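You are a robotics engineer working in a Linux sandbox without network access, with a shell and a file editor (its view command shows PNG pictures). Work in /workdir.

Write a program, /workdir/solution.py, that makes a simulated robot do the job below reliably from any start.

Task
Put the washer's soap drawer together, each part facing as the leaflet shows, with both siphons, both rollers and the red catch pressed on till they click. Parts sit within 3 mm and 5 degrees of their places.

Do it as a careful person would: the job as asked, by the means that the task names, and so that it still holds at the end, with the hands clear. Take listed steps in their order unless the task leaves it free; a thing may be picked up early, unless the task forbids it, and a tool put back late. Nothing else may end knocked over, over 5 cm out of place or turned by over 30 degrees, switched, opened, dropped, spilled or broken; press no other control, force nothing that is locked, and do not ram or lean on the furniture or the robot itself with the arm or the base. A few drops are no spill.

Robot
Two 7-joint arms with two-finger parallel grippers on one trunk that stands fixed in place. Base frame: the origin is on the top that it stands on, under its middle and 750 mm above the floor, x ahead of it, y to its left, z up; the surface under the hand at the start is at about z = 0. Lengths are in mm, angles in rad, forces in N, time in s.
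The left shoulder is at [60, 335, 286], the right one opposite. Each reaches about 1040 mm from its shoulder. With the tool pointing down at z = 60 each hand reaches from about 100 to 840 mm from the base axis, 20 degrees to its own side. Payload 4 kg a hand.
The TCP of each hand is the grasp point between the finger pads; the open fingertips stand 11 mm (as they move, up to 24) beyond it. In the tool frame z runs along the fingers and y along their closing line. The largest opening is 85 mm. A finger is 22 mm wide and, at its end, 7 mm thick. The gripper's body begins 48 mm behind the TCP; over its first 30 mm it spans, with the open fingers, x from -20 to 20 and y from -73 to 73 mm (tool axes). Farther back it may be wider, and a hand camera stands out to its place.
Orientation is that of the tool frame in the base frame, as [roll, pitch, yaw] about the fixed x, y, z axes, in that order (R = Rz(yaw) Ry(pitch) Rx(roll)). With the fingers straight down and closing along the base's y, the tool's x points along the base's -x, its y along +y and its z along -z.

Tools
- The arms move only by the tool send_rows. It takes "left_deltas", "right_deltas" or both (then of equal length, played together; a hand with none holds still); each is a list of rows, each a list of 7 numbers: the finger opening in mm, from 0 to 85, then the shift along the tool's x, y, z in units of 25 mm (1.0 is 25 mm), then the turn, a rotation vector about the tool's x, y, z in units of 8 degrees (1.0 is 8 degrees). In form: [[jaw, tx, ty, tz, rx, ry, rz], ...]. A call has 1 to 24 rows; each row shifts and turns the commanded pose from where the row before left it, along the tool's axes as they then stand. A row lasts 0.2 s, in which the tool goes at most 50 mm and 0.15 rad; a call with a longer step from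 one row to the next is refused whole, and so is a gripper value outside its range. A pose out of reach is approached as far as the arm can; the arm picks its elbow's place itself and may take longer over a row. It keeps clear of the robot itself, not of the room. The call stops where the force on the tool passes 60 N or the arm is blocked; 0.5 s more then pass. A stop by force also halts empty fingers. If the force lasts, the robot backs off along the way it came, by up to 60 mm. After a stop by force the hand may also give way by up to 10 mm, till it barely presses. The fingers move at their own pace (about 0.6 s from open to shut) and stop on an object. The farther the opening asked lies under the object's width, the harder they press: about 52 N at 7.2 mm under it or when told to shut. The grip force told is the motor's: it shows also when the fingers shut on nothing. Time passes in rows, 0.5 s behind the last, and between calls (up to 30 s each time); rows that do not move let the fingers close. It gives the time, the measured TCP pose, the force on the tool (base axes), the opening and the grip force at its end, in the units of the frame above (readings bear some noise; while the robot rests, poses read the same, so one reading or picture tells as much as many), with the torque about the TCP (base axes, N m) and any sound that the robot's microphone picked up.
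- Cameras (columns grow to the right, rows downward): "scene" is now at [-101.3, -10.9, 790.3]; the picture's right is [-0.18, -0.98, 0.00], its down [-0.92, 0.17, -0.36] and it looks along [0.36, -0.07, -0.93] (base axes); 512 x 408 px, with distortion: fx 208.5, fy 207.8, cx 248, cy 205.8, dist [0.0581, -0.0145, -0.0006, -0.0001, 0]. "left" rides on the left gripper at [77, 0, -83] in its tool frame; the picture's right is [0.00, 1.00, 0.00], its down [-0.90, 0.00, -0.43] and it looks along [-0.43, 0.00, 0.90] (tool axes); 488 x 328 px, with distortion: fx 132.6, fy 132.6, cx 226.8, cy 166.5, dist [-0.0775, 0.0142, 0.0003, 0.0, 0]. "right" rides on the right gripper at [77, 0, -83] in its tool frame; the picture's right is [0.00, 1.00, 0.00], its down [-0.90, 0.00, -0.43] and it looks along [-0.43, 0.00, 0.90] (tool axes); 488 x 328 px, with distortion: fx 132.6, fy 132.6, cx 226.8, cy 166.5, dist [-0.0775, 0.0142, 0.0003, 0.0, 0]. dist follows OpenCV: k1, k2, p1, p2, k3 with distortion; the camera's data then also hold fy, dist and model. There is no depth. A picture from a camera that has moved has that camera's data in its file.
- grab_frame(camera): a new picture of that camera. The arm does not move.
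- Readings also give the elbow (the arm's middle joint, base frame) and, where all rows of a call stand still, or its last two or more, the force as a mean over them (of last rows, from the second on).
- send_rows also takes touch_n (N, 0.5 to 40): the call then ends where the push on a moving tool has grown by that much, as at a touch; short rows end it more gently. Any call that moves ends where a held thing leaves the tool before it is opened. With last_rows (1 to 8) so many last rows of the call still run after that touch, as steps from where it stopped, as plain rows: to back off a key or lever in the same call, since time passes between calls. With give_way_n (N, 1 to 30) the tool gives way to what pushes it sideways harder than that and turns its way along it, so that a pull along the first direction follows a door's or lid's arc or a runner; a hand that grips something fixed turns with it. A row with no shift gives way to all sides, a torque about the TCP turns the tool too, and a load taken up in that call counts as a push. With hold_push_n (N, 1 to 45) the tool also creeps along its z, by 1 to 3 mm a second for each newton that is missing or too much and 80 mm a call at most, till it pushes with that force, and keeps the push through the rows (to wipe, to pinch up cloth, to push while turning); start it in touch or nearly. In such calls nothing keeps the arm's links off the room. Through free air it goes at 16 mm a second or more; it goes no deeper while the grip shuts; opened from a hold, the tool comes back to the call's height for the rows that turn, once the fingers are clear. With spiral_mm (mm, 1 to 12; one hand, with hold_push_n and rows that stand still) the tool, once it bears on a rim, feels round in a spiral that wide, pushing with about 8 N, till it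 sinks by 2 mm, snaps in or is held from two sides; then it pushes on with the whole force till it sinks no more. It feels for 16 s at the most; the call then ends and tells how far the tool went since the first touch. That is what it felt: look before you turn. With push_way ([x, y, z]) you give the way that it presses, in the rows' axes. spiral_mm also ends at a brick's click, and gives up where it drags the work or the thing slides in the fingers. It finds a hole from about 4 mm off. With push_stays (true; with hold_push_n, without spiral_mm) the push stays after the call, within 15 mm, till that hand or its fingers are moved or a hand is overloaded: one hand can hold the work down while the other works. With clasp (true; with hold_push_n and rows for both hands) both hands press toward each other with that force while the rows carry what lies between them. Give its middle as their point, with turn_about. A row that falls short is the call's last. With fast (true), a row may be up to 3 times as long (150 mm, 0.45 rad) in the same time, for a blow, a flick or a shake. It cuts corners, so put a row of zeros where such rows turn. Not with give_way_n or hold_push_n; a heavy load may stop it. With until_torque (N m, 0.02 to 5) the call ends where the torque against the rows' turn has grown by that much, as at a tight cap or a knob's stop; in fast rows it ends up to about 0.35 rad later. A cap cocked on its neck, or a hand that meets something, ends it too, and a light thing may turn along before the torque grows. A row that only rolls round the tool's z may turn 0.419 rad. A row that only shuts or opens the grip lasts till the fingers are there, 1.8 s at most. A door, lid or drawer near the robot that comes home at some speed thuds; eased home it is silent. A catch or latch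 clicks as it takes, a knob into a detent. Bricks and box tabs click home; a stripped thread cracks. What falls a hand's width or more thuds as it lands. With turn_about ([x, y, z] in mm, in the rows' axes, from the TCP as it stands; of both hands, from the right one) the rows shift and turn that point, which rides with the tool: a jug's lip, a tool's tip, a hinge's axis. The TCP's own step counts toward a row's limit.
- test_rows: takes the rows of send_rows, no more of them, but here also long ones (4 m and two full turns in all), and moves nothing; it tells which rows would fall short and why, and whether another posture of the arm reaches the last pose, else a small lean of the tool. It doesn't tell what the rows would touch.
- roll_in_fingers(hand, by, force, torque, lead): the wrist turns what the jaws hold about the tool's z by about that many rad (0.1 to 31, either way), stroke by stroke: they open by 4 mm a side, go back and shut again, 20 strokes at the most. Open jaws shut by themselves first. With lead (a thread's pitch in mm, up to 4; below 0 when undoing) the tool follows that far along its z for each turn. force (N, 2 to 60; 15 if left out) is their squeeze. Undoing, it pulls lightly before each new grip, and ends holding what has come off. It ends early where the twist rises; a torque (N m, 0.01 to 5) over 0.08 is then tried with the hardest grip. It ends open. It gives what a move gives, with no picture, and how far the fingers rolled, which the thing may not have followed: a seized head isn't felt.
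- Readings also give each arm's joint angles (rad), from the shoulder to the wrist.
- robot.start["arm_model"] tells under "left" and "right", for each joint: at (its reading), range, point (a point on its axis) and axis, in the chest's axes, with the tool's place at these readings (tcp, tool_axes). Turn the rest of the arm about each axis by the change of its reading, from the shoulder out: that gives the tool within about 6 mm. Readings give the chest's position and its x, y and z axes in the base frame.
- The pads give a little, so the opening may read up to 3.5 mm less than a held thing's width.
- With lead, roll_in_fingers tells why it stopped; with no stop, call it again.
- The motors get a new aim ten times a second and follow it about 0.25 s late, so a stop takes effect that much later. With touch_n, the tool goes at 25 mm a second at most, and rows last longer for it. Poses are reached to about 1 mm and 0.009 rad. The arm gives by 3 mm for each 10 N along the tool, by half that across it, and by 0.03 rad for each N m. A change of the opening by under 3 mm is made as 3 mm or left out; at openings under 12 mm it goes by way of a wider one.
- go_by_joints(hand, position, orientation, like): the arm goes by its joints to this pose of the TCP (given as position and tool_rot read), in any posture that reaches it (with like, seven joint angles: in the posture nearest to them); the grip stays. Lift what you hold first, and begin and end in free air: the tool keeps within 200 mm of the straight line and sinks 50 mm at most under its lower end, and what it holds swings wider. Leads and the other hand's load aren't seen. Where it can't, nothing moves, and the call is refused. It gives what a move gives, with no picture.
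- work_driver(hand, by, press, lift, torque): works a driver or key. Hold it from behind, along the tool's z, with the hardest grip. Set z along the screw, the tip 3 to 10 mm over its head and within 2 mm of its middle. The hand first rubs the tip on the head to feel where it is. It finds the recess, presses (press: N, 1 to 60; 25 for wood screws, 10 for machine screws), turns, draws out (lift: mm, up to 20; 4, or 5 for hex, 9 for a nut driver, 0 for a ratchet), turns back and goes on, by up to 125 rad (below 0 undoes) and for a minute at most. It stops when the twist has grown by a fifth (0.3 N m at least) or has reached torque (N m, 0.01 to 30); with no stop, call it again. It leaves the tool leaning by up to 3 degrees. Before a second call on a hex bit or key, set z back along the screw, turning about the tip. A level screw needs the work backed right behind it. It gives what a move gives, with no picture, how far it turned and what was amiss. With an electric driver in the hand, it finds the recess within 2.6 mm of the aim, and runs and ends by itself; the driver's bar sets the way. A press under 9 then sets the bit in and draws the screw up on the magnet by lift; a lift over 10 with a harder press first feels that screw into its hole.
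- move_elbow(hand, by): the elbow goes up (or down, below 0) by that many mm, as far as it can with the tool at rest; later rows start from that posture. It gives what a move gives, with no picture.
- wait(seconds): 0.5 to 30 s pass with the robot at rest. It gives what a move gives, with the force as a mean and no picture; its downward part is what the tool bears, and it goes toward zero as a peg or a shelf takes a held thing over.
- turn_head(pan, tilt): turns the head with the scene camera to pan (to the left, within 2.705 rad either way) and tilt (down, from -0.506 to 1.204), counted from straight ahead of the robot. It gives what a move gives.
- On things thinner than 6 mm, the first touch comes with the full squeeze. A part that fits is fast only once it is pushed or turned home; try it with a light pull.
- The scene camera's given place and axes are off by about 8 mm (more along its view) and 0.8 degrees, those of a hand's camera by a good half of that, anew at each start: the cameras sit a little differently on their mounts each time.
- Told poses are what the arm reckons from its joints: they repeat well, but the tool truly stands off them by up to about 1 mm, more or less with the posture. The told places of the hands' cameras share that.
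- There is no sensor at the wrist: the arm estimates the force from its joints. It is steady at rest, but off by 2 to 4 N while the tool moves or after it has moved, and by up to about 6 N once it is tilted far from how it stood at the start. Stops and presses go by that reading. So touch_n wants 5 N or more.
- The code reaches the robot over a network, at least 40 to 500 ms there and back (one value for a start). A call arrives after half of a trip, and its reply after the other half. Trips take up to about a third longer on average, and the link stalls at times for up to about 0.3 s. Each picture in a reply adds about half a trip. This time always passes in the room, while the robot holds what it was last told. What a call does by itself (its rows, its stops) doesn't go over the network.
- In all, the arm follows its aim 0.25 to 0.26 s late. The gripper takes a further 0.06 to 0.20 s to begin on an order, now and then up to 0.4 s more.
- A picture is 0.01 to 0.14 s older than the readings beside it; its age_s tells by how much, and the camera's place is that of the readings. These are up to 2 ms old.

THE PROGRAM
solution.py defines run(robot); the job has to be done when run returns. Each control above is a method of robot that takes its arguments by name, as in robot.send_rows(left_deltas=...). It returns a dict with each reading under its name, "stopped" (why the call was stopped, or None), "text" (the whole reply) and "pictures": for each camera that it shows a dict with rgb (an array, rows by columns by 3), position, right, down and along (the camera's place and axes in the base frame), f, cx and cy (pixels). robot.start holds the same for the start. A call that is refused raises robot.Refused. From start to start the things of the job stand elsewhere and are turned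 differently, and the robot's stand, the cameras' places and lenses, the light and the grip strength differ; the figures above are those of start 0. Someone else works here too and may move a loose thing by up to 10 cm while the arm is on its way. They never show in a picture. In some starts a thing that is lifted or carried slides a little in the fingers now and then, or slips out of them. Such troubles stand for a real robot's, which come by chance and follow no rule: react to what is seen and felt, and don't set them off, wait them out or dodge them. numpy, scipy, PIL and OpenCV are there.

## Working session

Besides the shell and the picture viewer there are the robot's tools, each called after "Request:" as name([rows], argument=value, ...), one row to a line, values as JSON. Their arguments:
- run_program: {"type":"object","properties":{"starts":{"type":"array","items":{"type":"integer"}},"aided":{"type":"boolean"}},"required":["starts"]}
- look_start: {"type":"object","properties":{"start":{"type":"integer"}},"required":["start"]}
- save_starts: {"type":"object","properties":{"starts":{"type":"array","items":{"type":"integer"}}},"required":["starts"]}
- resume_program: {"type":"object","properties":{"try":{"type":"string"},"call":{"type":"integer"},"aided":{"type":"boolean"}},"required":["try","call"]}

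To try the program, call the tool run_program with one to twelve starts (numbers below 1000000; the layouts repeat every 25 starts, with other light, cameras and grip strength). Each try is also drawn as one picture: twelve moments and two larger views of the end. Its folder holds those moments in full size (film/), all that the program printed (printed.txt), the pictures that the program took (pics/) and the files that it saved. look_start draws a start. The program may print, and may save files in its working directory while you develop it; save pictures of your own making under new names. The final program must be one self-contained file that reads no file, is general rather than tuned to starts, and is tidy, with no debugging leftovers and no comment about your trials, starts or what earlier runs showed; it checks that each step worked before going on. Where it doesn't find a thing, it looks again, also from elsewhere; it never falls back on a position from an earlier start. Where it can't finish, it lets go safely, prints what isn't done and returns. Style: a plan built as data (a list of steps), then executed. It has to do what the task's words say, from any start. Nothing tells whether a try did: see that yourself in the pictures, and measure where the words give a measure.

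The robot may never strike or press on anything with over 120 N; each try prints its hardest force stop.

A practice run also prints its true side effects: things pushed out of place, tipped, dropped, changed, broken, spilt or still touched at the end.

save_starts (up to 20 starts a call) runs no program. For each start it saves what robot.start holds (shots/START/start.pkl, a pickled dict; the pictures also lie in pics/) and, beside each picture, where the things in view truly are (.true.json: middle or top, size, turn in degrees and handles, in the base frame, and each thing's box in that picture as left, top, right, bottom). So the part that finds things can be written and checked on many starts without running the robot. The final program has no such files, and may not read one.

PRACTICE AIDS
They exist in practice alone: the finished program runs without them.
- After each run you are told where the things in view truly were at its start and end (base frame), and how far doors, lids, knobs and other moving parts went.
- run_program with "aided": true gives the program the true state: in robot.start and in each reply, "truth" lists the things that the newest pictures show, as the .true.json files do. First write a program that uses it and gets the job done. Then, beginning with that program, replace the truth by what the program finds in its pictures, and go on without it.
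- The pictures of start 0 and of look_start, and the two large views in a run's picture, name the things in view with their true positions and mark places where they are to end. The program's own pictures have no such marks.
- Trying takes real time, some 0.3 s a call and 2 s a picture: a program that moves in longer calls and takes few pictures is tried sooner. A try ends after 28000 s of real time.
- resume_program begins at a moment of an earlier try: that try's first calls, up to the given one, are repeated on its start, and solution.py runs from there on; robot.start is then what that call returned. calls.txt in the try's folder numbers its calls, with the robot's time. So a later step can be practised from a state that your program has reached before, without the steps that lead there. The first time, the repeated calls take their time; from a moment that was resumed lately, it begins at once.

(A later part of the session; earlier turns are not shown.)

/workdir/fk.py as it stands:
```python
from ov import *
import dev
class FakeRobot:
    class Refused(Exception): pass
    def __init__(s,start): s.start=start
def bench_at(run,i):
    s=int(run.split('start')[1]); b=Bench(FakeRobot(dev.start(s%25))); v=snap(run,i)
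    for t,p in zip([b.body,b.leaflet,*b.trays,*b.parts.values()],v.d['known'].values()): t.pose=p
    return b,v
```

```bash
cd /workdir && cat s_find.py
```

```text
# ---------------------------------------------------------------- finding things

SIDES = ((-120, 200, 0), (0, 200, 0), (120, 200, 0))
CLOSE_SIDES = ((-120, 165, 0), (0, 165, 0), (120, 165, 0))
CALIBRATION_SIDES = ((-120, 200, 0), (-40, 150, 50), (40, 220, -70), (120, 150, 0))
SWEEP = [np.array([x, y, 0.0]) for x, y in ((330, 0), (330, 300), (330, -300), (330, -560), (330, 540),
                                            (560, 330), (560, -400))]
STRAY = 130             # how far outside the work area a part is looked for
MOST_LOOKS = 30         # for any one thing


class Missing(Trouble):
    """A thing can't be found anywhere on the table."""


def look(bench, arm, picture=None):
    """The view of a hand's camera from where it is."""
    picture = picture or arm.call(arm.robot.grab_frame, camera=arm.name)["pictures"][arm.name]
    own, other = list(zip(*balls_now(arm))), list(zip(*balls_now(bench.other(arm))))
    limbs = [(centre, radius + 8) for centre, radius in own[:LINK_BALLS] + other]
    return View(picture, arm.lens, arm.tool, arm.opening, limbs)


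def camera_poses(arm, target, turn, height, aside):
    """Tool poses, the best first, that show the target from one side; turn 0 looks away from the shoulder."""
    outward = np.degrees(np.arctan2(*(target - arm.shoulder)[1::-1]))
    return np.array([flat(*target[:2], height + more, outward + 180 + turn + extra) @ POINTING_DOWN
                     @ frame((0.25 * (height + more + 60) - 77, -aside, 0))
                     for more in (0, 70) for extra in (0, 20, -20, 45, -45)])


def look_round(bench, target, sides=SIDES, arm=None):
    """Views of a place from several sides, each given as (turn, height, shift aside)."""
    def costs(arm):
        return [bench.strain(arm, tools)[1] + np.arange(len(tools)) / 2
                for tools in (camera_poses(arm, target, *side) for side in sides)]

    arm = arm or min(bench.arms, key=lambda arm: np.min(costs(arm), 1).sum() + 30 * bool(arm.load)
                     + np.linalg.norm(target - arm.shoulder) / 100)
    views = []
    for side, cost in zip(sides, costs(arm)):
        if cost.min() < HOPELESS:
            with contextlib.suppress(Trouble):
                bench.travel(arm, camera_poses(arm, target, *side)[cost.argmin()])
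                views.append(look(bench, arm))
    return views


def in_front(bench, thing, *ignoring):
    """What may hide the thing from a camera."""
    in_hands = [held for arm in bench.arms if arm.load is not thing for held in arm.held()]
    return bench.standing(thing, *bench.trays, *ignoring) + in_hands


def maps_for(bench, thing, views):
    """Each view with its evidence for the thing, blank on what is known to be something else.

    A part that has fallen may lie on top of others; then only those of a like colour are blanked.
    """
    ignoring = [] if thing.colour in ("grey", "slate", "paper") else [bench.body]
    if thing.upset:
        ignoring += [part for part in bench.parts.values()
                     if part.colour != thing.colour and not {part.colour, thing.colour} <= {"grey", "slate", "black"}]
    others = in_front(bench, thing, *ignoring)
    if thing.kind is TRAYS:
        others += [(tray.shape, tray.pose) for tray in bench.trays if tray is not thing and tray.pose is not None]
    return [(view, *view.evidence(thing.colour, others)) for view in views]


def as_usual(thing, pose):
    """Whether a thing in this pose stands about as it usually does."""
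    return lean_of(pose) < thing.kind.lean + 8 and foot_of(thing.shape, pose) < thing.kind.heights[1] + 4


def reversed_pose(thing, pose):
    """The pose turned half round, with the thing's bulk left in place."""
    bulk = frame(thing.kind.holds[0].pinch if thing.kind.holds else thing.shape.middle)
    return pose @ bulk @ turned("z", 180) @ inv(bulk)


def about_middle(thing, pose, turn):
    """The pose turned about the thing's middle, in the base's axes."""
    middle = frame(carry(pose, thing.shape.middle))
    return middle @ turn @ inv(middle) @ pose


def nearest_up(kind, pose):
    """Of the directions that point up when a thing rests, the one that does so most nearly in this pose."""
    ups = [(pose @ turned("z", turn))[:3, :3] @ rest[2, :3] for rest in kind.rests for turn in kind.alike]
    return max(ups, key=lambda up: up[2])


def levelled(bench, thing, pose):
    """The nearest pose in which the thing can rest."""
    kind = thing.kind
    if kind.lean < 1 or thing.upset:
        pose = about_middle(thing, pose, frame(turn=Rotation.align_vectors(UP, nearest_up(kind, pose))[0].as_matrix()))
    low, high = kind.heights
    if (high == FLOOR or thing.upset) and all(tray.pose is not None for tray in bench.trays):
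        middle = carry(pose, thing.shape.middle) * (1, 1, 0)
        low = high = FLOOR * any(base.pose is not None and base.shape.gap(carry(inv(base.pose), middle)) < 1
                                 for base in (*bench.trays, bench.body))
    foot = foot_of(thing.shape, pose)
    return raised(pose, np.clip(foot, low, high) - foot)


def refine(bench, thing, pose, views, windows):
    """Fits a resting thing to the pictures, from a pose near its own."""
    kind, pose = thing.kind, levelled(bench, thing, pose)
    usual = np.array([20, 20, 0.05 + np.ptp(kind.heights) ** 2 / 32, kind.lean, kind.lean, 20])
    spread, pivot = STANDING if thing.upset else usual, frame(carry(pose, thing.shape.middle))
    if not all(view.lens.mount.any() for view in views):
        spread = np.maximum(spread, MOUNT_SPREAD)
    pose, support = fit(thing.shape, pose, views, spread, windows, in_front(bench, thing), pivot)
    return levelled(bench, thing, pose), support


def best_fit(thing, fits, maps):
    """Of several poses, each with its support, the one that the pictures bear out best."""
    poses, supports = (np.array(column) for column in zip(*fits))
    return fits[(merit(thing.shape, poses, maps) + supports).argmax()]


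def propped(bench, thing, pose):
    """Whether a thing in this pose touches another one, well above the table."""
    points = carry(pose, thing.shape.points)
    points = points[points[:, 2] > FLOOR + 4]
    return any(other.gap(carry(inv(place), points)).min(initial=99) < 4 for other, place in bench.standing(thing))


def best_fall(bench, thing, guesses, views, maps):
    """The best fit of a part that rests in one of its ways or is propped on something; guesses are (pose, odds)."""
    shape, others, fits = thing.shape, in_front(bench, thing), []
    for (guess, odds), windows in itertools.product(guesses, (NARROW, WIDE[1:])):
        fits.append((*refine(bench, thing, guess, views, windows), odds))
        pose, support = fit(shape, guess, views, FREE, windows, others)
        if propped(bench, thing, pose) and nearest_up(thing.kind, pose)[2] > 0.9 and foot_of(shape, pose) > -3:
            fits.append((pose, support, odds - 0.2))
    poses, supports, odds = (np.array(column) for column in zip(*fits))
    counts = np.array([sum(len(view.trace(shape, pose, others)[0]) for view in views) for pose in poses])
    best = (merit(shape, poses, maps) + 2 * (supports - 0.4) * counts / counts.max(initial=1) + odds).argmax()
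    return poses[best], supports[best]


def convincing(thing, pose, support, maps, found_anew=False):
    """Whether a fitted pose is borne out well enough; large things go by their edges alone, dull parts need more."""
    colour, lined, shown = (share[0] for share in agreement(thing.shape, pose[None], maps))
    if thing.kind in (BODIES, LEAFLETS):
        exact = thing.kind is BODIES and all(view.lens.mount.any() for view, *_ in maps)
        return support > (0.65 if exact else 0.35) and lined > (0.25 if thing.kind is BODIES else 0.33) * shown > 0.03
    dull = thing.colour in ("grey", "slate", "tray")
    least = thing.kind.support if not thing.upset or as_usual(thing, pose) else 0.73 if dull else 0.6
    tinted = colour > (0.56 if dull and found_anew else 0.3) * shown
    in_sight = shown > (0.3 if found_anew and not thing.upset else 0.15)
    return in_sight and (support > least and tinted or support > 0.85 and colour > -0.1 * shown)


def faces(pose, place):
    """Whether a leaflet at this pose has the place in front of it."""
    aside, behind, _ = from_leaflet(pose, place)
    return abs(aside) < 180 and behind < -70


def likely_ground(bench, thing):
    """The points of the table on which a thing may be."""
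    ground = TABLE
    if thing is bench.leaflet:
        return ground[np.abs(np.linalg.norm(ground - bench.body.pose[:3, 3], axis=1) - 310) < 120]
    if bench.leaflet.pose is not None:
        x, y, _ = from_leaflet(bench.leaflet.pose, ground).T
        ground = ground[y < np.where(np.abs(x) < 210, 0, WALL_BEHIND_LEAFLET)]
    if thing.kind.holds and all(tray.pose is not None for tray in bench.trays):
        area = bench.work_area()
        ground = ground[[cv2.pointPolygonTest(area, (x, y), True) > -STRAY for x, y, _ in ground]]
    return ground


def fall_guesses(bench, thing, maps, ground):
    """The likeliest poses of a part that has fallen onto the table or the drawer."""
    layers = [((0, 12), ground, 3)]
    if bench.body.pose is not None:
        layers.append(((40, 60), TABLE[(np.abs(carry(inv(bench.body.pose), TABLE)) < (105, 105, 1)).all(1)], 2))
    return [pose for rest in thing.kind.rests for heights, under, count in layers
            for pose in search(thing.shape, maps, rest, heights, under, thing.kind.yaws, count)]


def locate(bench, thing, views):
    """Searches the views for a thing, and notes its pose if they show it."""
    kind, shape = thing.kind, thing.shape
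    maps, ground = maps_for(bench, thing, views), likely_ground(bench, thing)
    poses = search(shape, maps, kind.rests[0], kind.heights, ground, kind.yaws, 5)
    if thing is bench.leaflet:
        poses = [pose for pose in poses if faces(pose, bench.body.pose[:3, 3])]
    elif len(kind.alike) == 1:
        poses += [reversed_pose(thing, pose) for pose in poses[:2]]
    if not poses:
        return
    if thing.upset:
        guesses = [(pose, 0) for pose in poses + fall_guesses(bench, thing, maps, ground)]
        if thing.pose is not None:
            guesses.append((thing.pose, 0.1))
        pose, support = best_fall(bench, thing, guesses, views, maps)
    else:
        pose, support = best_fit(thing, [refine(bench, thing, pose, views, WIDE[1:]) for pose in poses], maps)
    if convincing(thing, pose, support, maps, found_anew=True):
        bench.note(thing, pose)
    elif thing.upset:
        bench.lose(thing)


def confirm(bench, thing, views):
    """Refines a thing's pose and facing from views that show it; tells whether it is there, and loses it if not."""
    maps, guesses = maps_for(bench, thing, views), [thing.pose]
    if thing.kind.holds and len(thing.kind.alike) == 1:
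        guesses.append(reversed_pose(thing, thing.pose))
    fits = [max((refine(bench, thing, guess, views, windows) for windows in (NARROW, WIDE)), key=lambda found: found[1])
            for guess in guesses]
    pose, support = best_fit(thing, fits, maps)
    if convincing(thing, pose, support, maps):
        bench.note(thing, pose)
    else:
        bench.lose(thing)
    return thing.pose is not None


def take_stock(bench, views):
    """Checks the loose things that the views should show, and searches for those that aren't known."""
    loose = [part for step, part in bench.parts.items()
             if step not in bench.seated and not part.upset and all(arm.load is not part for arm in bench.arms)]
    things = [bench.body]
    if all(arm.lens.mount.any() for arm in bench.arms):
        things += [*bench.trays, *sorted(loose, key=lambda part: -part.shape.radius)]
    for thing in things:
        if thing.pose is not None:
            points = carry(thing.pose, thing.shape.points)
            near = [view for view in views if np.linalg.norm(points.mean(0) - view.pose[:3, 3]) < 420]
            if sum(view.shows(points, in_front(bench, thing)).mean() for view in near) > 1.2:
                confirm(bench, thing, views)
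    for thing in things:
        if thing.pose is None:
            locate(bench, thing, views)


def look_for(bench, thing, place, sides=SIDES):
    """Looks at one place for a thing, from other sides than last time, as long as there is hope of finding it."""
    thing.looks += 1
    if thing.looks > MOST_LOOKS:
        raise Missing(f"the {thing.name} can't be made out")
    views = look_round(bench, place, np.add(sides, (30 * (thing.looks % 3 - 1), 0, 0)))
    if views:
        take_stock(bench, views)
        if thing.upset:
            locate(bench, thing, views)


def seek(bench, thing):
    """Looks for a thing where it last was and all over the table, and then once more, in case it has fallen."""
    places = SWEEP
    if thing.last is not None:
        places = sorted([thing.last, *SWEEP], key=lambda place: np.linalg.norm(place - thing.last))
    for _ in range(2):
        for place in places:
            if thing.pose is None:
                look_for(bench, thing, place)
        if thing.pose is not None:
            return
        thing.upset = bool(thing.kind.pinches)
    raise Missing(f"the {thing.name} is nowhere to be seen")


def size_up(bench, part):
    """Looks closely at how a part lies that may have fallen, and whether that is as usual."""
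    look_for(bench, part, carry(part.pose, part.shape.middle) * (1, 1, 0), CLOSE_SIDES)
    if part.pose is not None and as_usual(part, part.pose):
        part.upset = False
        part.pose = levelled(bench, part, part.pose)


def calibrate(bench, arm):
    """Learns how a hand's camera sits and sees, from views of the drawer body; gives those views."""
    for _ in range(3):
        seek(bench, bench.body)
        views = look_round(bench, bench.body.pose[:3, 3], CALIBRATION_SIDES, arm)
        if len(views) > 1:
            pose, support = fit(BODY, bench.body.pose, views, STANDING, WIDEST, calibrate=True)
            if support > 0.69:
                arm.lens.clarity = min(1, support / 0.9)
                bench.note(bench.body, levelled(bench, bench.body, pose))
                arm.lens.learn_table(views, bench.standing())
                return views
        arm.lens.mount = np.zeros(6)
        bench.lose(bench.body)
    raise Trouble(f"the {arm.name} camera doesn't make out the drawer body")


def find_landmarks(bench, views):
    """Searches the views for the drawer body and the leaflet near it; tells whether they show both."""
    for arm in bench.arms:
        arm.lens.learn_table([view for view in views if view.lens is arm.lens], [])
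    locate(bench, bench.body, views)
    if bench.body.pose is not None:
        locate(bench, bench.leaflet, views)
    return bench.leaflet.pose is not None


def survey(bench, start):
    """Gets to know the table and the cameras."""
    views = [look(bench, arm, start["pictures"].get(arm.name)) for arm in bench.arms]
    lookouts = [(230, 0.3), (260, 0.8), (200, -0.2)]
    while not find_landmarks(bench, views) and lookouts:
        reach, aside = lookouts.pop(0)
        for arm in bench.arms:
            views += look_round(bench, np.array([reach, aside * arm.shoulder[1], 0]), ((0, 310, 0),), arm)
    views += [view for arm in bench.arms for view in calibrate(bench, arm)]
    for thing in (bench.leaflet, *bench.trays):
        locate(bench, thing, views)
    close = [view for tray in bench.trays if tray.pose is not None for view in look_round(bench, tray.pose[:3, 3])]
    take_stock(bench, close + views[-8::2])
```

```bash
cd /workdir && grep -v '^\[[0-9]* c[0-9]*\]    ' runs/036_start503/log.txt | tail -90 | cut -c1-200; cat f8.py; ls runs/036_start503
```

```text
[1192 c385] >> look_round
[1232 c391] confirm drawer body ok v[124, 125, 126] sup 0.89 col 1.24 lin 0.65 shown 0.53 [ 310.2 -101.3    0.    90.9    0. ] err [-0.3  0.8  0.   0.  -0.  -0.1] tilt 0
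[1232 c391] confirm tray ok v[124, 125, 126] sup 0.56 col 1.50 lin 0.82 shown 0.94 [ 319.2 -404.4    0.    95.     0. ] err [ 0.4  0.1 -0.   0.   0.  -0. ] tilt 0
[1232 c391] locate front panel NO v[124, 125, 126] sup 0.53 col 1.15 lin 1.48 shown 0.16 [ 535.2 -166.9    7.9   89.6   90. ] err [-53.9 -60.7   3.9 -90.    0.3  -0.4] tilt 30
[1232 c391] >> look_round
[1271 c399] confirm tray ok v[127, 128, 129] sup 0.56 col 1.50 lin 0.73 shown 0.79 [ 316.2 -404.7    0.    95.2    0. ] err [ 0.4 -2.9 -0.   0.  -0.   0.2] tilt 0
[1271 c399] locate front panel NO v[127, 128, 129] sup 0.63 col 0.85 lin 0.31 shown 0.56 [ 225.9  376.9    7.9 -178.1   90. ] err [489.9 248.6   3.9 -68.4 -70.7  91.9] tilt 30
[1271 c399] >> look_round
[1308 c405] confirm tray ok v[130, 131, 132] sup 0.74 col 1.50 lin 0.70 shown 0.88 [ 317.9 -403.9    0.    95.     0. ] err [-0.2 -1.1 -0.  -0.   0.  -0. ] tilt 0
[1308 c405] locate front panel NO v[130, 131, 132] sup 0.44 col 0.28 lin 0.37 shown 0.55 [ 17.2 106.5  74.  -76.1 180. ] err [ 219.5  457.3   70.    21.8 -178.7 -166.1] tilt 30
[1308 c405] >> look_round
[1348 c411] confirm tray ok v[133, 134, 135] sup 0.65 col 1.01 lin 0.78 shown 0.86 [322.2 229.2   0.   91.9   0. ] err [ 2.7 -2.9  0.   0.   0.  -0.1] tilt 0
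[1348 c411] locate front panel NO v[133, 134, 135] sup 0.33 col 0.76 lin 0.31 shown 0.94 [436.8 370.4   7.9 -83.9  90. ] err [ 483.4   37.7    3.9   -6.6  124.1 -173.9] tilt 30
[1348 c411] >> look_round
[1384 c417] confirm tray ok v[136, 137, 138] sup 0.72 col 1.00 lin 0.80 shown 0.95 [321.8 229.3   0.   91.9   0. ] err [ 2.6 -3.2  0.   0.   0.  -0.1] tilt 0
[1384 c417] locate front panel NO v[136, 137, 138] sup 0.31 col 0.87 lin 0.30 shown 0.95 [305.1 405.   28.7   1.9  90. ] err [518.  169.4  24.7  70.2 -67.9 -88.1] tilt 30
[1384 c417] >> look_round
[1421 c423] confirm tray ok v[139, 140, 141] sup 0.74 col 0.87 lin 0.85 shown 0.52 [322.1 230.1   0.   92.    0. ] err [ 1.8 -2.9  0.  -0.  -0.   0. ] tilt 0
[1421 c423] locate front panel NO v[139, 140, 141] sup 0.39 col 0.56 lin 0.45 shown 0.92 [281.2 499.2   7.9 178.6  90. ] err [612.2 193.3   3.9 -69.9 -68.3  88.6] tilt 30
[1421 c423] >> look_round
[1462 c430] confirm tray ok v[142, 143, 144] sup 0.64 col 1.38 lin 0.82 shown 0.73 [323.9 231.6   0.   91.9   0. ] err [ 0.4 -1.1  0.   0.   0.  -0.1] tilt 0
[1462 c430] locate front panel NO v[142, 143, 144] sup 0.40 col 0.68 lin 0.48 shown 0.96 [540.5 358.9   7.9  89.5  90. ] err [471.9 -66.    3.9 -90.    0.4  -0.5] tilt 30
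[1462 c430] >> look_round
[1498 c436] confirm drawer body ok v[145, 146, 147] sup 0.90 col 1.05 lin 0.85 shown 0.54 [ 310.2 -101.2    0.    90.7    0. ] err [-0.2  0.9  0.   0.  -0.  -0.3] tilt 0
[1498 c436] confirm tray ok v[145, 146, 147] sup 0.52 col 1.43 lin 0.94 shown 0.70 [323.2 231.3   0.   92.    0. ] err [ 0.7 -1.8  0.   0.   0.  -0. ] tilt 0
[1498 c436] locate front panel NO v[145, 146, 147] sup 0.34 col 0.78 lin 0.34 shown 0.69 [197.4 211.9   7.9  91.5  90. ] err [324.9 277.1   3.9 -90.   -1.2   1.5] tilt 30
[1498 c436] >> look_round
[1537 c442] confirm drawer body ok v[148, 149, 150] sup 0.90 col 1.21 lin 0.78 shown 0.51 [ 310.3 -101.3    0.    90.7    0. ] err [-0.3  0.7  0.   0.  -0.  -0.3] tilt 0
[1537 c442] confirm tray ok v[148, 149, 150] sup 0.55 col 1.50 lin 0.81 shown 0.96 [ 318.9 -404.1    0.    95.1    0. ] err [ 0.1 -0.1 -0.   0.  -0.   0.1] tilt 0
[1537 c442] locate front panel NO v[148, 149, 150] sup 0.54 col 1.14 lin 1.46 shown 0.17 [ 461.2 -167.9    7.9  -88.3   90. ] err [ -54.9   13.3    3.9   -1.9  126.4 -178.3] tilt 30
[1537 c442] >> look_round
[1580 c449] confirm tray ok v[151, 152, 153] sup 0.57 col 1.50 lin 0.86 shown 0.85 [ 318.9 -404.     0.    94.9    0. ] err [ 0.  -0.1 -0.  -0.   0.  -0.1] tilt 0
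[1580 c449] locate front panel NO v[151, 152, 153] sup 0.34 col 0.67 lin 0.49 shown 0.28 [447.3 297.5   7.9 -85.7  90. ] err [ 410.5   27.2    3.9   -4.7  125.1 -175.7] tilt 30
[1580 c449] >> look_round
[1616 c455] confirm tray ok v[154, 155, 156] sup 0.74 col 1.50 lin 0.69 shown 0.88 [ 320.6 -403.1    0.    94.8    0. ] err [-0.8  1.7 -0.  -0.   0.  -0.2] tilt 0
[1616 c455] locate front panel NO v[154, 155, 156] sup 0.48 col 0.63 lin 0.47 shown 0.60 [447.6 333.7  28.7  91.6  90. ] err [446.7  26.9  24.7  90.    1.3   1.6] tilt 30
[1616 c455] PRINT front panel: the front panel is nowhere to be seen
[1616 c455] >> check_seats
[1616 c455] >> look_round
[1658 c462] confirm drawer body ok v[157, 158, 159] sup 0.91 col 0.95 lin 0.73 shown 0.62 [ 310.6 -101.2    0.    90.8    0. ] err [-0.3  0.5  0.   0.  -0.  -0.2] tilt 0
[1658 c462] seatcheck softener siphon ok v[157, 158, 159] shown 0.03 s0 0.50 err [ 0.  -0.2  0.   0.  -0.   0. ] tilt 0
[1658 c462] seatcheck bleach siphon ok v[157, 158, 159] shown 0.00 s0 0.00 err [-0.4 -0.3  0.   0.  -0.   0. ] tilt 0
[1658 c462] seatcheck softener cover ok v[157, 158, 159] shown 0.27 s0 0.92 err [-1.   0.8  0.   0.  -0.  -0.2] tilt 0
[1658 c462] seatcheck bleach cover ok v[157, 158, 159] shown 0.26 s0 0.83 err [ 0.6  0.3  0.   0.  -0.  -0.2] tilt 0
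[1658 c462] seatcheck wide gate ok v[157, 158, 159] shown 0.36 s0 0.92 err [-1.1 -0.4 -0.5  0.  -0.   0.8] tilt 0
[1658 c462] seatcheck narrow gate ok v[157, 158, 159] shown 0.34 s0 0.80 err [ 0.6  0.3 -0.5  0.  -0.  -0.2] tilt 0
[1658 c462] seatcheck left roller ok v[157, 158, 159] shown 0.71 s0 0.92 err [ 0.3  1.1  0.   0.  -0.   0. ] tilt 0
[1658 c462] seatcheck right roller ok v[157, 158, 159] shown 0.72 s0 0.88 err [-0.7 -0.9  0.   0.  -0.   0. ] tilt 0
[1658 c462] seatcheck release catch ok v[157, 158, 159] shown 0.84 s0 0.83 err [-0.9  0.4  0.   0.  -0.  -0.2] tilt 0
[1658 c462] >> look_round
[1686 c468] confirm tray ok v[160, 161, 162] sup 0.64 col 0.99 lin 0.76 shown 0.85 [325.4 231.8   0.   91.9   0. ] err [ 0.2  0.4  0.   0.   0.  -0.1] tilt 0
[1686 c468] locate front panel NO v[160, 161, 162] sup 0.36 col 0.74 lin 0.36 shown 0.92 [438.3 368.5   7.9 -85.7  90. ] err [ 481.5   36.2    3.9   -4.7  125.1 -175.7] tilt 30
[1686 c468] >> look_round
[1728 c474] confirm tray ok v[163, 164, 165] sup 0.62 col 1.00 lin 0.83 shown 0.95 [325.2 232.    0.   91.8   0. ] err [-0.   0.2  0.   0.   0.  -0.2] tilt 0
[1728 c474] locate front panel NO v[163, 164, 165] sup 0.37 col 0.66 lin 0.47 shown 0.73 [198.  210.5   7.9  89.1  90. ] err [323.5 276.5   3.9 -90.    0.7  -0.9] tilt 30
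[1728 c474] >> look_round
[1767 c480] locate front panel NO v[166, 167, 168] sup 0.42 col 0.77 lin 0.35 shown 0.94 [395.7 495.1   7.9 179.7  90. ] err [608.1  78.8   3.9 -69.4 -69.1  89.7] tilt 30
[1767 c480] >> look_round
[1806 c487] confirm tray ok v[169, 170, 171] sup 0.74 col 1.34 lin 0.71 shown 0.81 [324.8 232.1   0.   91.9   0. ] err [-0.1 -0.2  0.   0.   0.  -0.1] tilt 0
[1806 c487] locate front panel NO v[169, 170, 171] sup 0.42 col 0.64 lin 0.51 shown 0.94 [540.4 368.2   7.9  90.5  90. ] err [481.2 -65.9   3.9 -90.   -0.4   0.5] tilt 30
[1806 c487] >> look_round
[1851 c494] confirm drawer body ok v[172, 173, 174] sup 0.91 col 1.16 lin 0.75 shown 0.57 [ 310.2 -101.2    0.    90.7    0. ] err [-0.2  0.9  0.   0.  -0.  -0.3] tilt 0
[1851 c494] confirm tray ok v[172, 173, 174] sup 0.53 col 1.32 lin 0.65 shown 0.72 [324.6 236.1   0.   91.9   0. ] err [-4.1 -0.3  0.   0.   0.  -0.1] tilt 0
[1851 c494] locate front panel NO v[172, 173, 174] sup 0.40 col 0.51 lin 0.38 shown 0.57 [124.1 164.6   7.9 -97.   90. ] err [ 277.6  350.4    3.9   -7.6 -123.7  173. ] tilt 30
[1851 c494] PRINT front panel: the front panel can't be made out
[1851 c494] >> check_seats
[1851 c494] >> look_round
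[1894 c501] confirm drawer body ok v[175, 176, 177] sup 0.88 col 0.90 lin 0.71 shown 0.62 [ 310.6 -101.2    0.    90.8    0. ] err [-0.2  0.4  0.   0.  -0.  -0.2] tilt 0
[1894 c501] seatcheck softener siphon ok v[175, 176, 177] shown 0.03 s0 0.42 err [ 0.  -0.2  0.   0.  -0.  -0. ] tilt 0
[1894 c501] seatcheck bleach siphon ok v[175, 176, 177] shown 0.00 s0 0.00 err [-0.4 -0.3  0.   0.  -0.  -0. ] tilt 0
[1894 c501] seatcheck softener cover ok v[175, 176, 177] shown 0.27 s0 0.92 err [-0.9  0.8  0.   0.  -0.  -0.2] tilt 0
[1894 c501] seatcheck bleach cover ok v[175, 176, 177] shown 0.26 s0 0.77 err [ 0.6  0.3  0.   0.  -0.  -0.2] tilt 0
[1894 c501] seatcheck wide gate ok v[175, 176, 177] shown 0.36 s0 0.93 err [-1.1 -0.4 -0.5  0.  -0.   0.8] tilt 0
[1894 c501] seatcheck narrow gate ok v[175, 176, 177] shown 0.34 s0 0.77 err [ 0.6  0.3 -0.5  0.  -0.  -0.2] tilt 0
[1894 c501] seatcheck left roller ok v[175, 176, 177] shown 0.71 s0 0.84 err [ 0.2  1.1  0.   0.  -0.  -0. ] tilt 0
[1894 c501] seatcheck right roller ok v[175, 176, 177] shown 0.72 s0 0.90 err [-0.7 -0.9  0.   0.  -0.  -0. ] tilt 0
[1894 c501] seatcheck release catch ok v[175, 176, 177] shown 0.84 s0 0.75 err [-0.8  0.4  0.   0.  -0.  -0.2] tilt 0
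[1894 c501] PRINT not done: front panel
[1894 c503] FINAL softener siphon [-0.1  0.6  0.   0.   0.   1.   0. ]
[1894 c503] FINAL bleach siphon [ -0.    0.1   0.    0.    0.  -76.    0. ]
[1894 c503] FINAL softener cover [ 0.9 -0.4  0.   0.   0.   0.   0. ]
[1894 c503] FINAL bleach cover [-1.   0.1  0.   0.   0.   0.   0. ]
[1894 c503] FINAL wide gate [ 1.   0.9  0.5  0.   0.  -1.   0. ]
[1894 c503] FINAL narrow gate [-0.9 -0.1  0.5  0.   0.   0.   0. ]
[1894 c503] FINAL left roller [ 1.1  0.2  0.   0.   0.  80.   0. ]
[1894 c503] FINAL right roller [  1.2  -0.2   0.    0.    0.  -76.    0. ]
[1894 c503] FINAL release catch [0.9 0.  0.  0.  0.  0.  0. ]
[1894 c503] FINAL front panel [-14.9 -41.3   3.    0.    0.   -1.   30. ]
[1894 c503] PRINT TRUTH BAD ['front panel']
[1894 c503] PRINT sim 1894s real 2161s
from fk import *
import ov,sys
last={}
_c=ov.convincing
def conv(thing,pose,support,maps,**k):
    ok=_c(thing,pose,support,maps,**k); c,l,s=(x[0] for x in agreement(thing.shape,pose[None],maps)); last.update(pose=pose,s=support,c=c/max(s,.01),l=l/max(s,.01),ok=ok,sh=s); return ok
ov.convincing=conv
run=sys.argv[1]; name=sys.argv[2]
for i in map(int,sys.argv[3:]):
    bench,v=bench_at(run,i); views=[snap(run,i+k) for k in range(3)]
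    for w in views: w.lens=views[0].lens
    step=[s for s in PLAN if s.name==name][0]; part=bench.parts[step]; part.pose=None; part.upset=True
    t0=time.time(); locate(bench,part,views)
    ts=[t for w in views for t in w.d['truth'] if NM.get(name,name) in t['name']]
    print(i,last['ok'],P(last['pose']),f"s{last['s']:.2f} c{last['c']:.2f} l{last['l']:.2f} sh{last['sh']:.2f}",(ts[0]['centre'],ts[0]['yaw'],ts[0]['tilt']) if ts else None,f"{time.time()-t0:.0f}s",flush=True)
calls.txt
film
film.png
log.txt
pics
printed.txt
snap_000.pkl
snap_001.pkl
snap_002.pkl
snap_003.pkl
snap_004.pkl
snap_005.pkl
snap_006.pkl
snap_007.pkl
snap_008.pkl
snap_009.pkl
snap_010.pkl
snap_011.pkl
snap_012.pkl
snap_013.pkl
snap_014.pkl
snap_015.pkl
snap_016.pkl
snap_017.pkl
snap_018.pkl
snap_019.pkl
snap_020.pkl
snap_021.pkl
snap_022.pkl
snap_023.pkl
snap_024.pkl
snap_025.pkl
snap_026.pkl
snap_027.pkl
snap_028.pkl
snap_029.pkl
snap_030.pkl
snap_031.pkl
snap_032.pkl
snap_033.pkl
snap_034.pkl
snap_035.pkl
snap_036.pkl
snap_037.pkl
snap_038.pkl
snap_039.pkl
snap_040.pkl
snap_041.pkl
snap_042.pkl
snap_043.pkl
snap_044.pkl
snap_045.pkl
snap_046.pkl
snap_047.pkl
snap_048.pkl
snap_049.pkl
snap_050.pkl
snap_051.pkl
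snap_052.pkl
snap_053.pkl
snap_054.pkl
snap_055.pkl
snap_056.pkl
snap_057.pkl
snap_058.pkl
snap_059.pkl
snap_060.pkl
snap_061.pkl
snap_062.pkl
snap_063.pkl
snap_064.pkl
snap_065.pkl
snap_066.pkl
snap_067.pkl
snap_068.pkl
snap_069.pkl
snap_070.pkl
snap_071.pkl
snap_072.pkl
snap_073.pkl
snap_074.pkl
snap_075.pkl
snap_076.pkl
snap_077.pkl
snap_078.pkl
snap_079.pkl
snap_080.pkl
snap_081.pkl
snap_082.pkl
snap_083.pkl
snap_084.pkl
snap_085.pkl
snap_086.pkl
snap_087.pkl
snap_088.pkl
snap_089.pkl
snap_090.pkl
snap_091.pkl
snap_092.pkl
snap_093.pkl
snap_094.pkl
snap_095.pkl
snap_096.pkl
snap_097.pkl
snap_098.pkl
snap_099.pkl
snap_100.pkl
snap_101.pkl
snap_102.pkl
snap_103.pkl
snap_104.pkl
snap_105.pkl
snap_106.pkl
snap_107.pkl
snap_108.pkl
snap_109.pkl
snap_110.pkl
snap_111.pkl
snap_112.pkl
snap_113.pkl
snap_114.pkl
snap_115.pkl
snap_116.pkl
snap_117.pkl
snap_118.pkl
snap_119.pkl
snap_120.pkl
snap_121.pkl
snap_122.pkl
snap_123.pkl
snap_124.pkl
snap_125.pkl
snap_126.pkl
snap_127.pkl
snap_128.pkl
snap_129.pkl
snap_130.pkl
snap_131.pkl
snap_132.pkl
snap_133.pkl
snap_134.pkl
snap_135.pkl
snap_136.pkl
snap_137.pkl
snap_138.pkl
snap_139.pkl
snap_140.pkl
snap_141.pkl
snap_142.pkl
snap_143.pkl
snap_144.pkl
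snap_145.pkl
snap_146.pkl
snap_147.pkl
snap_148.pkl
snap_149.pkl
snap_150.pkl
snap_151.pkl
snap_152.pkl
snap_153.pkl
snap_154.pkl
snap_155.pkl
snap_156.pkl
snap_157.pkl
snap_158.pkl
snap_159.pkl
snap_160.pkl
snap_161.pkl
snap_162.pkl
snap_163.pkl
snap_164.pkl
snap_165.pkl
snap_166.pkl
snap_167.pkl
snap_168.pkl
snap_169.pkl
snap_170.pkl
snap_171.pkl
snap_172.pkl
snap_173.pkl
snap_174.pkl
snap_175.pkl
snap_176.pkl
snap_177.pkl
snap_178.pkl
snap_179.pkl
solution.py
```

```bash
cd /workdir && cat s_bench.py s_parts.py
```

```text
# ---------------------------------------------------------------- the bench: what stands where, and ways between

CARRY_HEIGHT = 185
TILTS = (0, 10, -10, 20, -20, 30, -30)
PINCH_STYLES = ((0, 0), (0, 7), (0, -7), *((side * tilt, side * 11) for tilt in (30, 45, 60) for side in (1, -1)))
DIPS = (7, 5, 3.3, 1.8)
DETOUR, HOPELESS = 9, 99

# The width is what the pads hold, the opening what they come with; `inner` is the tool's pose in the part's frame.
Grasp = collections.namedtuple("Grasp", "cost arm width opening tool inner")


class Bench:
    """The arms and the things on the table, with the means to move among them."""

    def __init__(self, robot):
        readings = dict(robot.start)
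        self.arms = [Arm(robot, name, readings) for name in HANDS]
        self.body = Thing("drawer body", "grey", BODY, BODIES)
        self.leaflet = Thing("leaflet", "paper", LEAFLET, LEAFLETS)
        self.trays = [Thing("tray", "tray", TRAY, TRAYS) for _ in range(2)]
        self.parts = {step: Thing(step.name, step.colour, step.shape, step.kind) for step in PLAN}
        self.seated, self.unclicked = [], []
        self.setbacks = collections.Counter()

    def other(self, arm):
        return self.arms[arm is self.arms[0]]

    def seat(self, step):
        if self.body.pose is None:
            raise Trouble("the drawer body is out of sight")
        return self.body.pose @ frame(step.seat)

    def note(self, thing, pose):
        """Notes where a thing is; seated parts go with the body."""
        thing.pose = pose
        for step in self.seated if thing is self.body else ():
            self.parts[step].pose = None if pose is None else self.seat(step)

    def lose(self, thing, upset=False):
        """Forgets where a thing is; one that was dropped or bumped may be upset."""
        if thing.pose is not None:
            thing.last = thing.pose[:3, 3] * (1, 1, 0)
        thing.upset |= upset
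        self.note(thing, None)

    def standing(self, *left_out):
        """Shapes and poses of the known things that no hand holds."""
        left_out = [*left_out, *(arm.load for arm in self.arms)]
        things = [self.body, self.leaflet, *self.trays, *self.parts.values()]
        return [(thing.shape, thing.pose) for thing in things if thing.pose is not None and thing not in left_out]

    def room(self, arm, joints, rival=None, things=True, opening=None):
        """For each posture, how far the arm keeps from the room, the things and the rival arm's balls."""
        centres, radii = arm.balls(joints, opening)
        on_links = np.arange(len(radii)) < LINK_BALLS
        gaps = [centres[..., 2], TRUNK.gap(centres), ARM_BASES.gap(centres) + 999 * on_links]
        if self.leaflet.pose is not None:
            gaps += [WALL_BEHIND_LEAFLET - from_leaflet(self.leaflet.pose, centres)[..., 1],
                     LEAFLET.gap(carry(inv(self.leaflet.pose), centres))]
        if things:
            gaps += [shape.gap(carry(inv(pose), centres)) for shape, pose in self.standing(self.leaflet)]
        else:
            gaps = gaps[1:]
        if rival is not None:
            gaps.append((np.linalg.norm(centres[..., None, :] - rival[0], axis=-1) - rival[1]).min(-1) - 15)
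        return np.nan_to_num((np.min(gaps, 0) - radii).min(1), nan=-999)

    def strain(self, arm, tools, opening=None):
        """Postures for tool poses, and how awkward each is for the arm."""
        joints = arm.chain.inverse(tools)
        slack = np.min([arm.chain.slack(joints), np.abs(joints[:, 5]) - 0.15, joints[:, 3] - 0.35], 0)
        room = self.room(arm, joints, things=False, opening=opening)
        crossing = np.linalg.norm(tools[:, :2, 3] - 200 * tools[:, :2, 2] - self.other(arm).shoulder[:2], axis=1)
        cost = sum(np.maximum(0, want) ** 2 for want in ((0.3 - slack) / 0.15, (50 - room) / 18, (230 - crossing) / 25))
        return joints, np.where((slack > 0.04) & (room > 3), cost, HOPELESS)

    def shaft_strain(self, arm, tools, opening):
        """How awkward it is to go straight down from the carrying height to each tool pose."""
        low, cost = self.strain(arm, tools, opening)
        high, high_cost = self.strain(arm, np.array([overhead(tool) for tool in tools]), opening)
        return np.where(np.abs(high - low).max(1) < 1.0, np.maximum(cost, high_cost), HOPELESS)

    def route(self, arm, goal, rival):
        """Postures that lead clear of everything to the goal posture, or None."""
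        start = arm.joints
        margin = min(15, self.room(arm, [start, goal], rival).min() - 3)

        def clear(*postures):
            legs = [np.linspace(a, b, 3 + int(np.abs(b - a).max() * 12)) for a, b in zip(postures, postures[1:])]
            return self.room(arm, np.concatenate(legs), rival).min() >= margin

        if clear(start, goal):
            return [goal]
        for reach, height in ((300, 260), (220, 340), (170, 420)):
            tucked = [tucked_posture(arm, joints[0], reach, height, joints[6]) for joints in (start, goal)]
            for way in ([(tucked[0] + tucked[1]) / 2], tucked[:1], tucked[1:], tucked):
                if clear(start, *way, goal):
                    return [*way, goal]
        return None

    def make_way(self, arm, postures):
        """Parks the other arm, if it is in the way of this arm's postures."""
        idle = self.other(arm)
        centres, radii = arm.balls(postures)
        swept = centres.reshape(-1, 3), np.tile(radii, len(centres))
        if rival_gap(idle, idle.joints, swept)[0] > 45:
            return
        outward = np.sign(idle.shoulder[1] * idle.chain.axes[0, 2])
        berths = np.array([tucked_posture(idle, outward * np.radians(angle), 200, 340, roll)
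                           for angle in range(-15, 136, 15) for roll in (idle.joints[6], 0)])
        merit = np.minimum(self.room(idle, berths, swept), 70) - 2 * np.abs(berths - idle.joints).max(1)
        for berth in berths[np.argsort(-merit)[:6]]:
            way = self.route(idle, berth, balls_now(arm))
            if way:
                for joints in way:
                    idle.swing(joints)
                return
        raise Blocked(arm, "the other one can't make way")

    def travel(self, arm, tool, then=()):
        """Brings the tool to a pose in free air; `then` are poses that it will go on to."""
        postures = arm.chain.inverse([tool, *then])
        if np.isnan(postures[0]).any():
            raise Blocked(arm, "the place is out of reach")
        way = self.route(arm, postures[0], None)
        if way:
            corners = [arm.joints, *way]
            swept = [np.linspace(a, b, 6) for a, b in zip(corners, corners[1:])]
            self.make_way(arm, np.concatenate([*swept, postures[~np.isnan(postures).any(1)]]))
            way = self.route(arm, postures[0], balls_now(self.other(arm)))
        if not way:
            raise Blocked(arm, "there is no clear way")
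        for joints in way:
            arm.swing(joints)

    def best_stance(self, arm, kind, pose, grasp, width, others):
        """The cheapest tool pose that holds a part at `pose` with this grasp: (cost, tool pose)."""
        tools = np.array([pose @ turned("z", turn) @ grasp for turn in kind.alike])
        costs = self.shaft_strain(arm, tools, width + 8)
        best = HOPELESS, None
        for k in np.argsort(costs):
            if costs[k] >= best[0]:
                break
            gap = min(hand_clearance(tools[k], opening, others) for opening in (width, width + 9))
            cost = costs[k] + max(0, 6 - gap) ** 2 / 12 + HOPELESS * (gap < 0.7)
            if cost < best[0]:
                best = cost, tools[k]
        return best

    def stances(self, part, pose):
        """The usual grasps that suit a standing part at this pose, by arm, hold and tilt."""
        others, found = self.standing(part), {}
        for arm, hold, tilt in itertools.product(self.arms, part.kind.holds, TILTS):
            if hold.depth - 11 * abs(np.sin(np.radians(tilt))) < 2.8:
                continue
            cost, tool = self.best_stance(arm, part.kind, pose, hold.grasp(tilt), hold.width, others)
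            if cost < HOPELESS:
                cost += hold.cost / 2 + (tilt / 14) ** 2 + 6 * self.setbacks[arm, part]
                found[arm, hold, tilt] = Grasp(cost, arm, hold.width, hold.width + 9, tool, hold.grasp(tilt))
        return found

    def work_area(self):
        """The outline of the table's part that lies between the robot and the things."""
        things = [thing for thing in (self.body, self.leaflet, *self.trays) if thing.pose is not None]
        corners = np.concatenate([*(carry(thing.pose, thing.shape.points) for thing in things), ARM_BASES.points])
        return cv2.convexHull(corners[corners[:, 2] < 10, :2].astype(np.float32))

    def free_spots(self, part, rest):
        """Poses on the bare table of the work area, where the part has room to rest in that way."""
        area, outline = self.work_area(), part.shape.points[::max(1, len(part.shape.points) // 40)]
        grid = itertools.product(range(100, 600, 35), range(-600, 600, 35))
        places = [place for place in grid if cv2.pointPolygonTest(area, place, True) > 40]
        states = [(x, y, 0.0, yaw) for x, y in places for yaw in range(0, 360, 30)]
        spots = placed(part.shape, rest, np.reshape(states, (-1, 4)))
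        for shape, pose in [*self.standing(part), *FIXTURES]:
            local = inv(pose) @ spots
            points = outline @ local[:, :3, :3].transpose(0, 2, 1) + local[:, None, :3, 3]
            beyond = np.maximum(shape.points.min(0) - points, points - shape.points.max(0))
            spots = spots[(shape.gap(points) if shape is ARM_BASES else beyond.max(-1)).min(1) > 22]
        return spots

    def change_over(self, part, rest, first, second):
        """The cheapest way to leave a part on a free spot with one of the first grasps, for one of the second.

        Gives a list of that one way, or of none: its cost, the first grasp, and the tool's pose as it lets go.
        """
        spots, others, legs = self.free_spots(part, rest), self.standing(part), []
        if not (first and second and len(spots)):
            return []
        for grasps in (first, second):
            grasps = sorted(grasps, key=lambda grasp: grasp.cost)[:8]
            costs = np.array([grasp.cost + self.shaft_strain(grasp.arm, spots @ grasp.inner, grasp.opening)
                              for grasp in grasps])
            legs.append((costs.min(0), [grasps[k] for k in costs.argmin(0)]))
        totals = legs[0][0] + legs[1][0]
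        for k in np.argsort(totals)[:200]:
            pair = [grasps[k] for _, grasps in legs]
            gaps = (hand_clearance(raised(spots[k] @ grasp.inner, 5), grasp.width + 14, others) for grasp in pair)
            if totals[k] < HOPELESS and all(gap > 2 for gap in gaps):
                return [(totals[k], pair[0], spots[k] @ pair[0].inner)]
        return []

    def best_carry(self, step):
        """How to take a standing part: (cost, grasp, the tool's pose where the grasp has to be changed), or None."""
        part = self.parts[step]
        taking, putting = self.stances(part, part.pose), self.stances(part, self.seat(step))
        ways = [(taking[key].cost + putting[key].cost - DETOUR, taking[key], None) for key in taking if key in putting]
        if all(cost > 0 for cost, *_ in ways):
            ways += self.change_over(part, frame(), taking.values(), putting.values())
        return min(ways, key=lambda way: way[0], default=None)

    def best_turn(self, step):
        """Like best_carry, for a part that lies anyhow: it goes to a free spot, turned toward upright."""
        part, rests = self.parts[step], step.kind.rests
        taking, ways = [{} for _ in rests], []
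        options = list(pinch_grasps(part, part.pose, self.standing(part)))
        for arm in self.arms if options else ():
            strains = self.shaft_strain(arm, np.array([grasp.tool for _, grasp, _ in options]), 40)
            for (style, grasp, ends), strain in zip(options, strains + 6 * self.setbacks[arm, part]):
                for k, cost in ends.items():
                    total = strain + grasp.cost + cost
                    if total < min(HOPELESS, taking[k].get((arm, style), (HOPELESS,))[0]):
                        taking[k][arm, style] = grasp._replace(cost=total, arm=arm)
        for rest, grasps in zip(rests, taking):
            if grasps and lean_of(rest) > 1:
                onward = [grasp._replace(cost=grasp.cost + cost + lean_of(rests[k]) / 3 + 20, arm=arm)
                          for _, grasp, ends in pinch_grasps(part, raised(rest, -foot_of(part.shape, rest)), [])
                          for k, cost in ends.items() if lean_of(rests[k]) < lean_of(rest) - 1 for arm in self.arms]
                ways += self.change_over(part, rest, grasps.values(), onward)
            elif grasps:
                ways += self.change_over(part, rest, grasps.values(), self.stances(part, self.seat(step)).values())
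        return min(ways, key=lambda way: way[0], default=None)


def pinch_grasps(part, pose, others):
    """Grasps with a level closing line that keep clear of the others, for a part that lies at the pose.

    Yields each one's style, the grasp without an arm, and the cost of each rest (by index) that it can lead to.
    """
    shape, kind = part.shape, part.kind
    for pinch, turn, side, (tilt, shift) in itertools.product(kind.pinches, kind.alike, (1, -1), PINCH_STYLES):
        start = pose @ turned("z", turn)
        if abs(start[2, :3] @ pinch.closing) > (0.14 if kind.alike is ROUND and pinch.closing is X else 0.3):
            continue
        tools = [pinch.tool(start, side, tilt, shift, dip) for dip in DIPS]
        ends = {k: raised(rest, 5 - foot_of(shape, rest)) @ inv(start) for k, rest in enumerate(kind.rests)}
        ends = {k: end for k, end in ends.items()
                if abs((end @ tools[0])[2, 1]) < 0.05 and lean_of(end @ tools[0]) > 117}
        clear = (tool for tool in tools if hand_clearance(raised(tool, 1.5), pinch.width, others) > 1.5)
        tool = next(clear, None) if ends else None
        if tool is None:
            continue
        for margin in (9, 5):
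            if hand_clearance(raised(tool, 1.5), pinch.width + margin, [*others, (shape, pose)]) > 1.2:
                cost = (tilt / 30) ** 2 + (9 - margin) + (abs(shift) if tilt == 0 else 0) / 2
                grasp = Grasp(cost, None, pinch.width, pinch.width + margin, tool, inv(start) @ tool)
                costs = {k: ((180 - lean_of(end @ tool)) / 30) ** 2 for k, end in ends.items()
                         if hand_clearance(end @ tool, pinch.width, []) > 2}
                yield (pinch, side, tilt, shift), grasp, costs
                break


def from_leaflet(pose, points):
    """The points' places along the foot of a leaflet at that pose, behind it and above the table."""
    return carry(LEAFLET_LEAN @ inv(pose), points)


def overhead(tool):
    return raised(tool, max(0, CARRY_HEIGHT - tool[2, 3]))


def balls_now(arm):
    centres, radii = arm.balls(arm.joints)
    return centres[0], radii


def rival_gap(arm, joints, rival):
    centres, radii = arm.balls(joints)
    return (np.linalg.norm(centres[:, :, None] - rival[0], axis=-1) - rival[1] - radii[:, None]).min((1, 2))


def tucked_posture(arm, swing, reach, height, roll):
    """The posture with the tool pointing down near its own shoulder, for given first and last joints."""
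    joints = arm.chain.inverse(flat(arm.shoulder[0] + reach, arm.shoulder[1], height, 180) @ POINTING_DOWN)[0]
    joints[[0, 6]] = swing, roll
    return joints


# ---------------------------------------------------------------- the parts and the plan

X, Y, Z = (1, 0, 0), (0, 1, 0), (0, 0, 1)


@dataclass(frozen=True)
class Hold:
    """Where the pads take a part, in the part's frame."""
    width: float
    pinch: tuple        # the middle of the stretch between the pads
    depth: float        # the height of that stretch
    closing: float      # the closing line's turn from the part's y
    cost: float = 0

    def grasp(self, tilt):
        """The tool's pose on the part, leaning by `tilt` about the closing line."""
        lean = np.radians(tilt)
        beyond = (self.depth / 2 - 11 * abs(np.sin(lean))) / np.cos(lean)
        return (frame(self.pinch) @ turned("z", self.closing) @ turned("y", -tilt) @ POINTING_DOWN
                @ frame((0, 0, beyond - tip_reach(self.width))))


@dataclass(frozen=True)
class Pinch:
    """Where the pads can take a part that has fallen, in the part's frame."""
    width: float
    place: tuple
    closing: tuple = X

    def tool(self, pose, side, tilt, shift, dip):
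        """The tool's pose with the pads' ends `dip` under the place; it leans and shifts in their plane."""
        closing = side * pose[:3, :3] @ self.closing
        down = unit(closing[2] * closing - UP)
        upright = frame(carry(pose, self.place) + dip * down, np.c_[np.cross(closing, down), closing, down])
        return upright @ turned("y", tilt) @ frame((shift, 0, -tip_reach(self.width)))


@dataclass(frozen=True, eq=False)
class Kind:
    """How one sort of thing rests, is held and is put in."""
    alike: tuple = (0,)             # the turns about its z that leave it the same
    holds: tuple = ()
    entry: float = 0                # how far above its seat it first meets the drawer
    clicks: bool = False
    rests: tuple = (frame(),)       # the usual way it rests, then those it can fall into
    heights: tuple = (0, FLOOR)     # how high above the table it usually rests
    lean: float = 0.02              # by how many degrees it may then lean
    yaws: tuple = (0, 360)
    support: float = 0.55           # the share of its edges that pictures of it bear out at the least
    pinches: tuple = ()


def rests(**turns):
    """Upright, and turned by the given angles about the given axes."""
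    return (frame(), *(turned(axis, angle) for axis, angles in turns.items() for angle in angles))


def gates(width):
    return Kind(
        alike=(0, 180), entry=56, holds=(Hold(4, (0, 0, 67), 16, 0),), rests=rests(x=(90,)), support=0.45,
        pinches=(*(Pinch(width, (0, 0, z)) for z in (25, 45)), Pinch(26, (0, 0, 68)), Pinch(75, (0, 0, 37.5), Z)))


ROUND = tuple(range(0, 360, 15))
BODIES = Kind(heights=(0, 0))
TRAYS = Kind(alike=(0, 180), heights=(0, 0), support=0.35)
LEAFLETS = Kind(rests=(LEAFLET_LEAN,), heights=(0, 0), yaws=(-160, -20))
SIPHONS = Kind(
    alike=ROUND, entry=27, clicks=True, holds=(Hold(18.8, (0, 0, 30), 20, 0),), rests=rests(x=(90, 180)),
    pinches=(*(Pinch(18.8, (0, 0, z)) for z in (12, 28)), Pinch(40, (0, 0, 20), Z)))
COVERS = Kind(
    entry=8, holds=tuple(Hold(11.7, (0, 0, 13.5), 13, turn) for turn in (90, 270)),
    rests=rests(y=(140, -140)), heights=(0, 12), lean=10,
    pinches=(Pinch(11.7, (0, 0, 14)), Pinch(25.6, (0, 0, 14), Y)))
ROLLERS = Kind(
    alike=ROUND, entry=11.5, clicks=True, rests=rests(x=(90,)), support=0.7,
    holds=tuple(Hold(24, (0, 0, 14 - depth / 2), depth, 0, cost) for depth, cost in ((11.6, 0), (8, 2), (4.8, 5))),
    pinches=(Pinch(24, (0, 0, 9)), Pinch(14, (0, 0, 7), Z)))
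CATCHES = Kind(
    entry=14, clicks=True, holds=tuple(Hold(24, (0, 0, 24), 12, turn) for turn in (90, 270)),
    rests=rests(x=(56, -90, 180), y=(90, -90)),
    pinches=(Pinch(24, (0, 0, 20)), Pinch(27.6, (0, -7.8, 27), Y), Pinch(12, (0, 0, 10), Y), Pinch(30, (0, 0, 15), Z)))
PANELS = Kind(
    entry=39, holds=tuple(Hold(17.8, (x, -20, 62), 24, turn, abs(x) / 10) for x in (0, -42, 42) for turn in (0, 180)),
    rests=rests(x=(90, -90, 180)), support=0.65,
    pinches=(Pinch(17.8, (0, -20, 62), Y), *(Pinch(16, (x, 0, 40)) for x in (-68, 68))))


@dataclass(frozen=True)
class Step:
    """One part, and its seat in the drawer's frame."""
    name: str
    colour: str
    shape: Shape
    kind: Kind
    seat: tuple
    corner: tuple = None            # the corner that goes in first, of a plate that fits snugly between walls
    over: str = None                # the part that has to be in before, since this one covers its seat


PLAN = [
    Step("softener siphon", "blue", WIDE_SIPHON, SIPHONS, (7, 54.25, 8)),
    Step("bleach siphon", "yellow", NARROW_SIPHON, SIPHONS, (7, -54.25, 8)),
    Step("softener cover", "blue", COVER, COVERS, (7, 54.25, 52), (25.5, -52, 0), "softener siphon"),
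    Step("bleach cover", "yellow", COVER, COVERS, (7, -54.25, 52), (25.5, 52, 0), "bleach siphon"),
    Step("wide gate", "green", WIDE_GATE, gates(64), (-54.5, 30, 4)),
    Step("narrow gate", "slate", NARROW_GATE, gates(50), (61.5, -20, 4)),
    Step("left roller", "black", ROLLER, ROLLERS, (-68, 127, 46)),
    Step("right roller", "black", ROLLER, ROLLERS, (68, 127, 46)),
    Step("release catch", "red", CATCH, CATCHES, (0, 123, 46)),
    Step("front panel", "grey", PANEL, PANELS, (0, -122, 1)),
]


@dataclass(eq=False)
class Thing:
    """Something on the table; `pose` is None while it isn't known, and `last` is then where it was."""
    name: str
    colour: str
    shape: Shape
    kind: Kind
    pose: np.ndarray = None
    last: np.ndarray = None
    upset: bool = False             # whether it may lie in any way
    looks: int = 0                  # how often the cameras have gone to look for it
```

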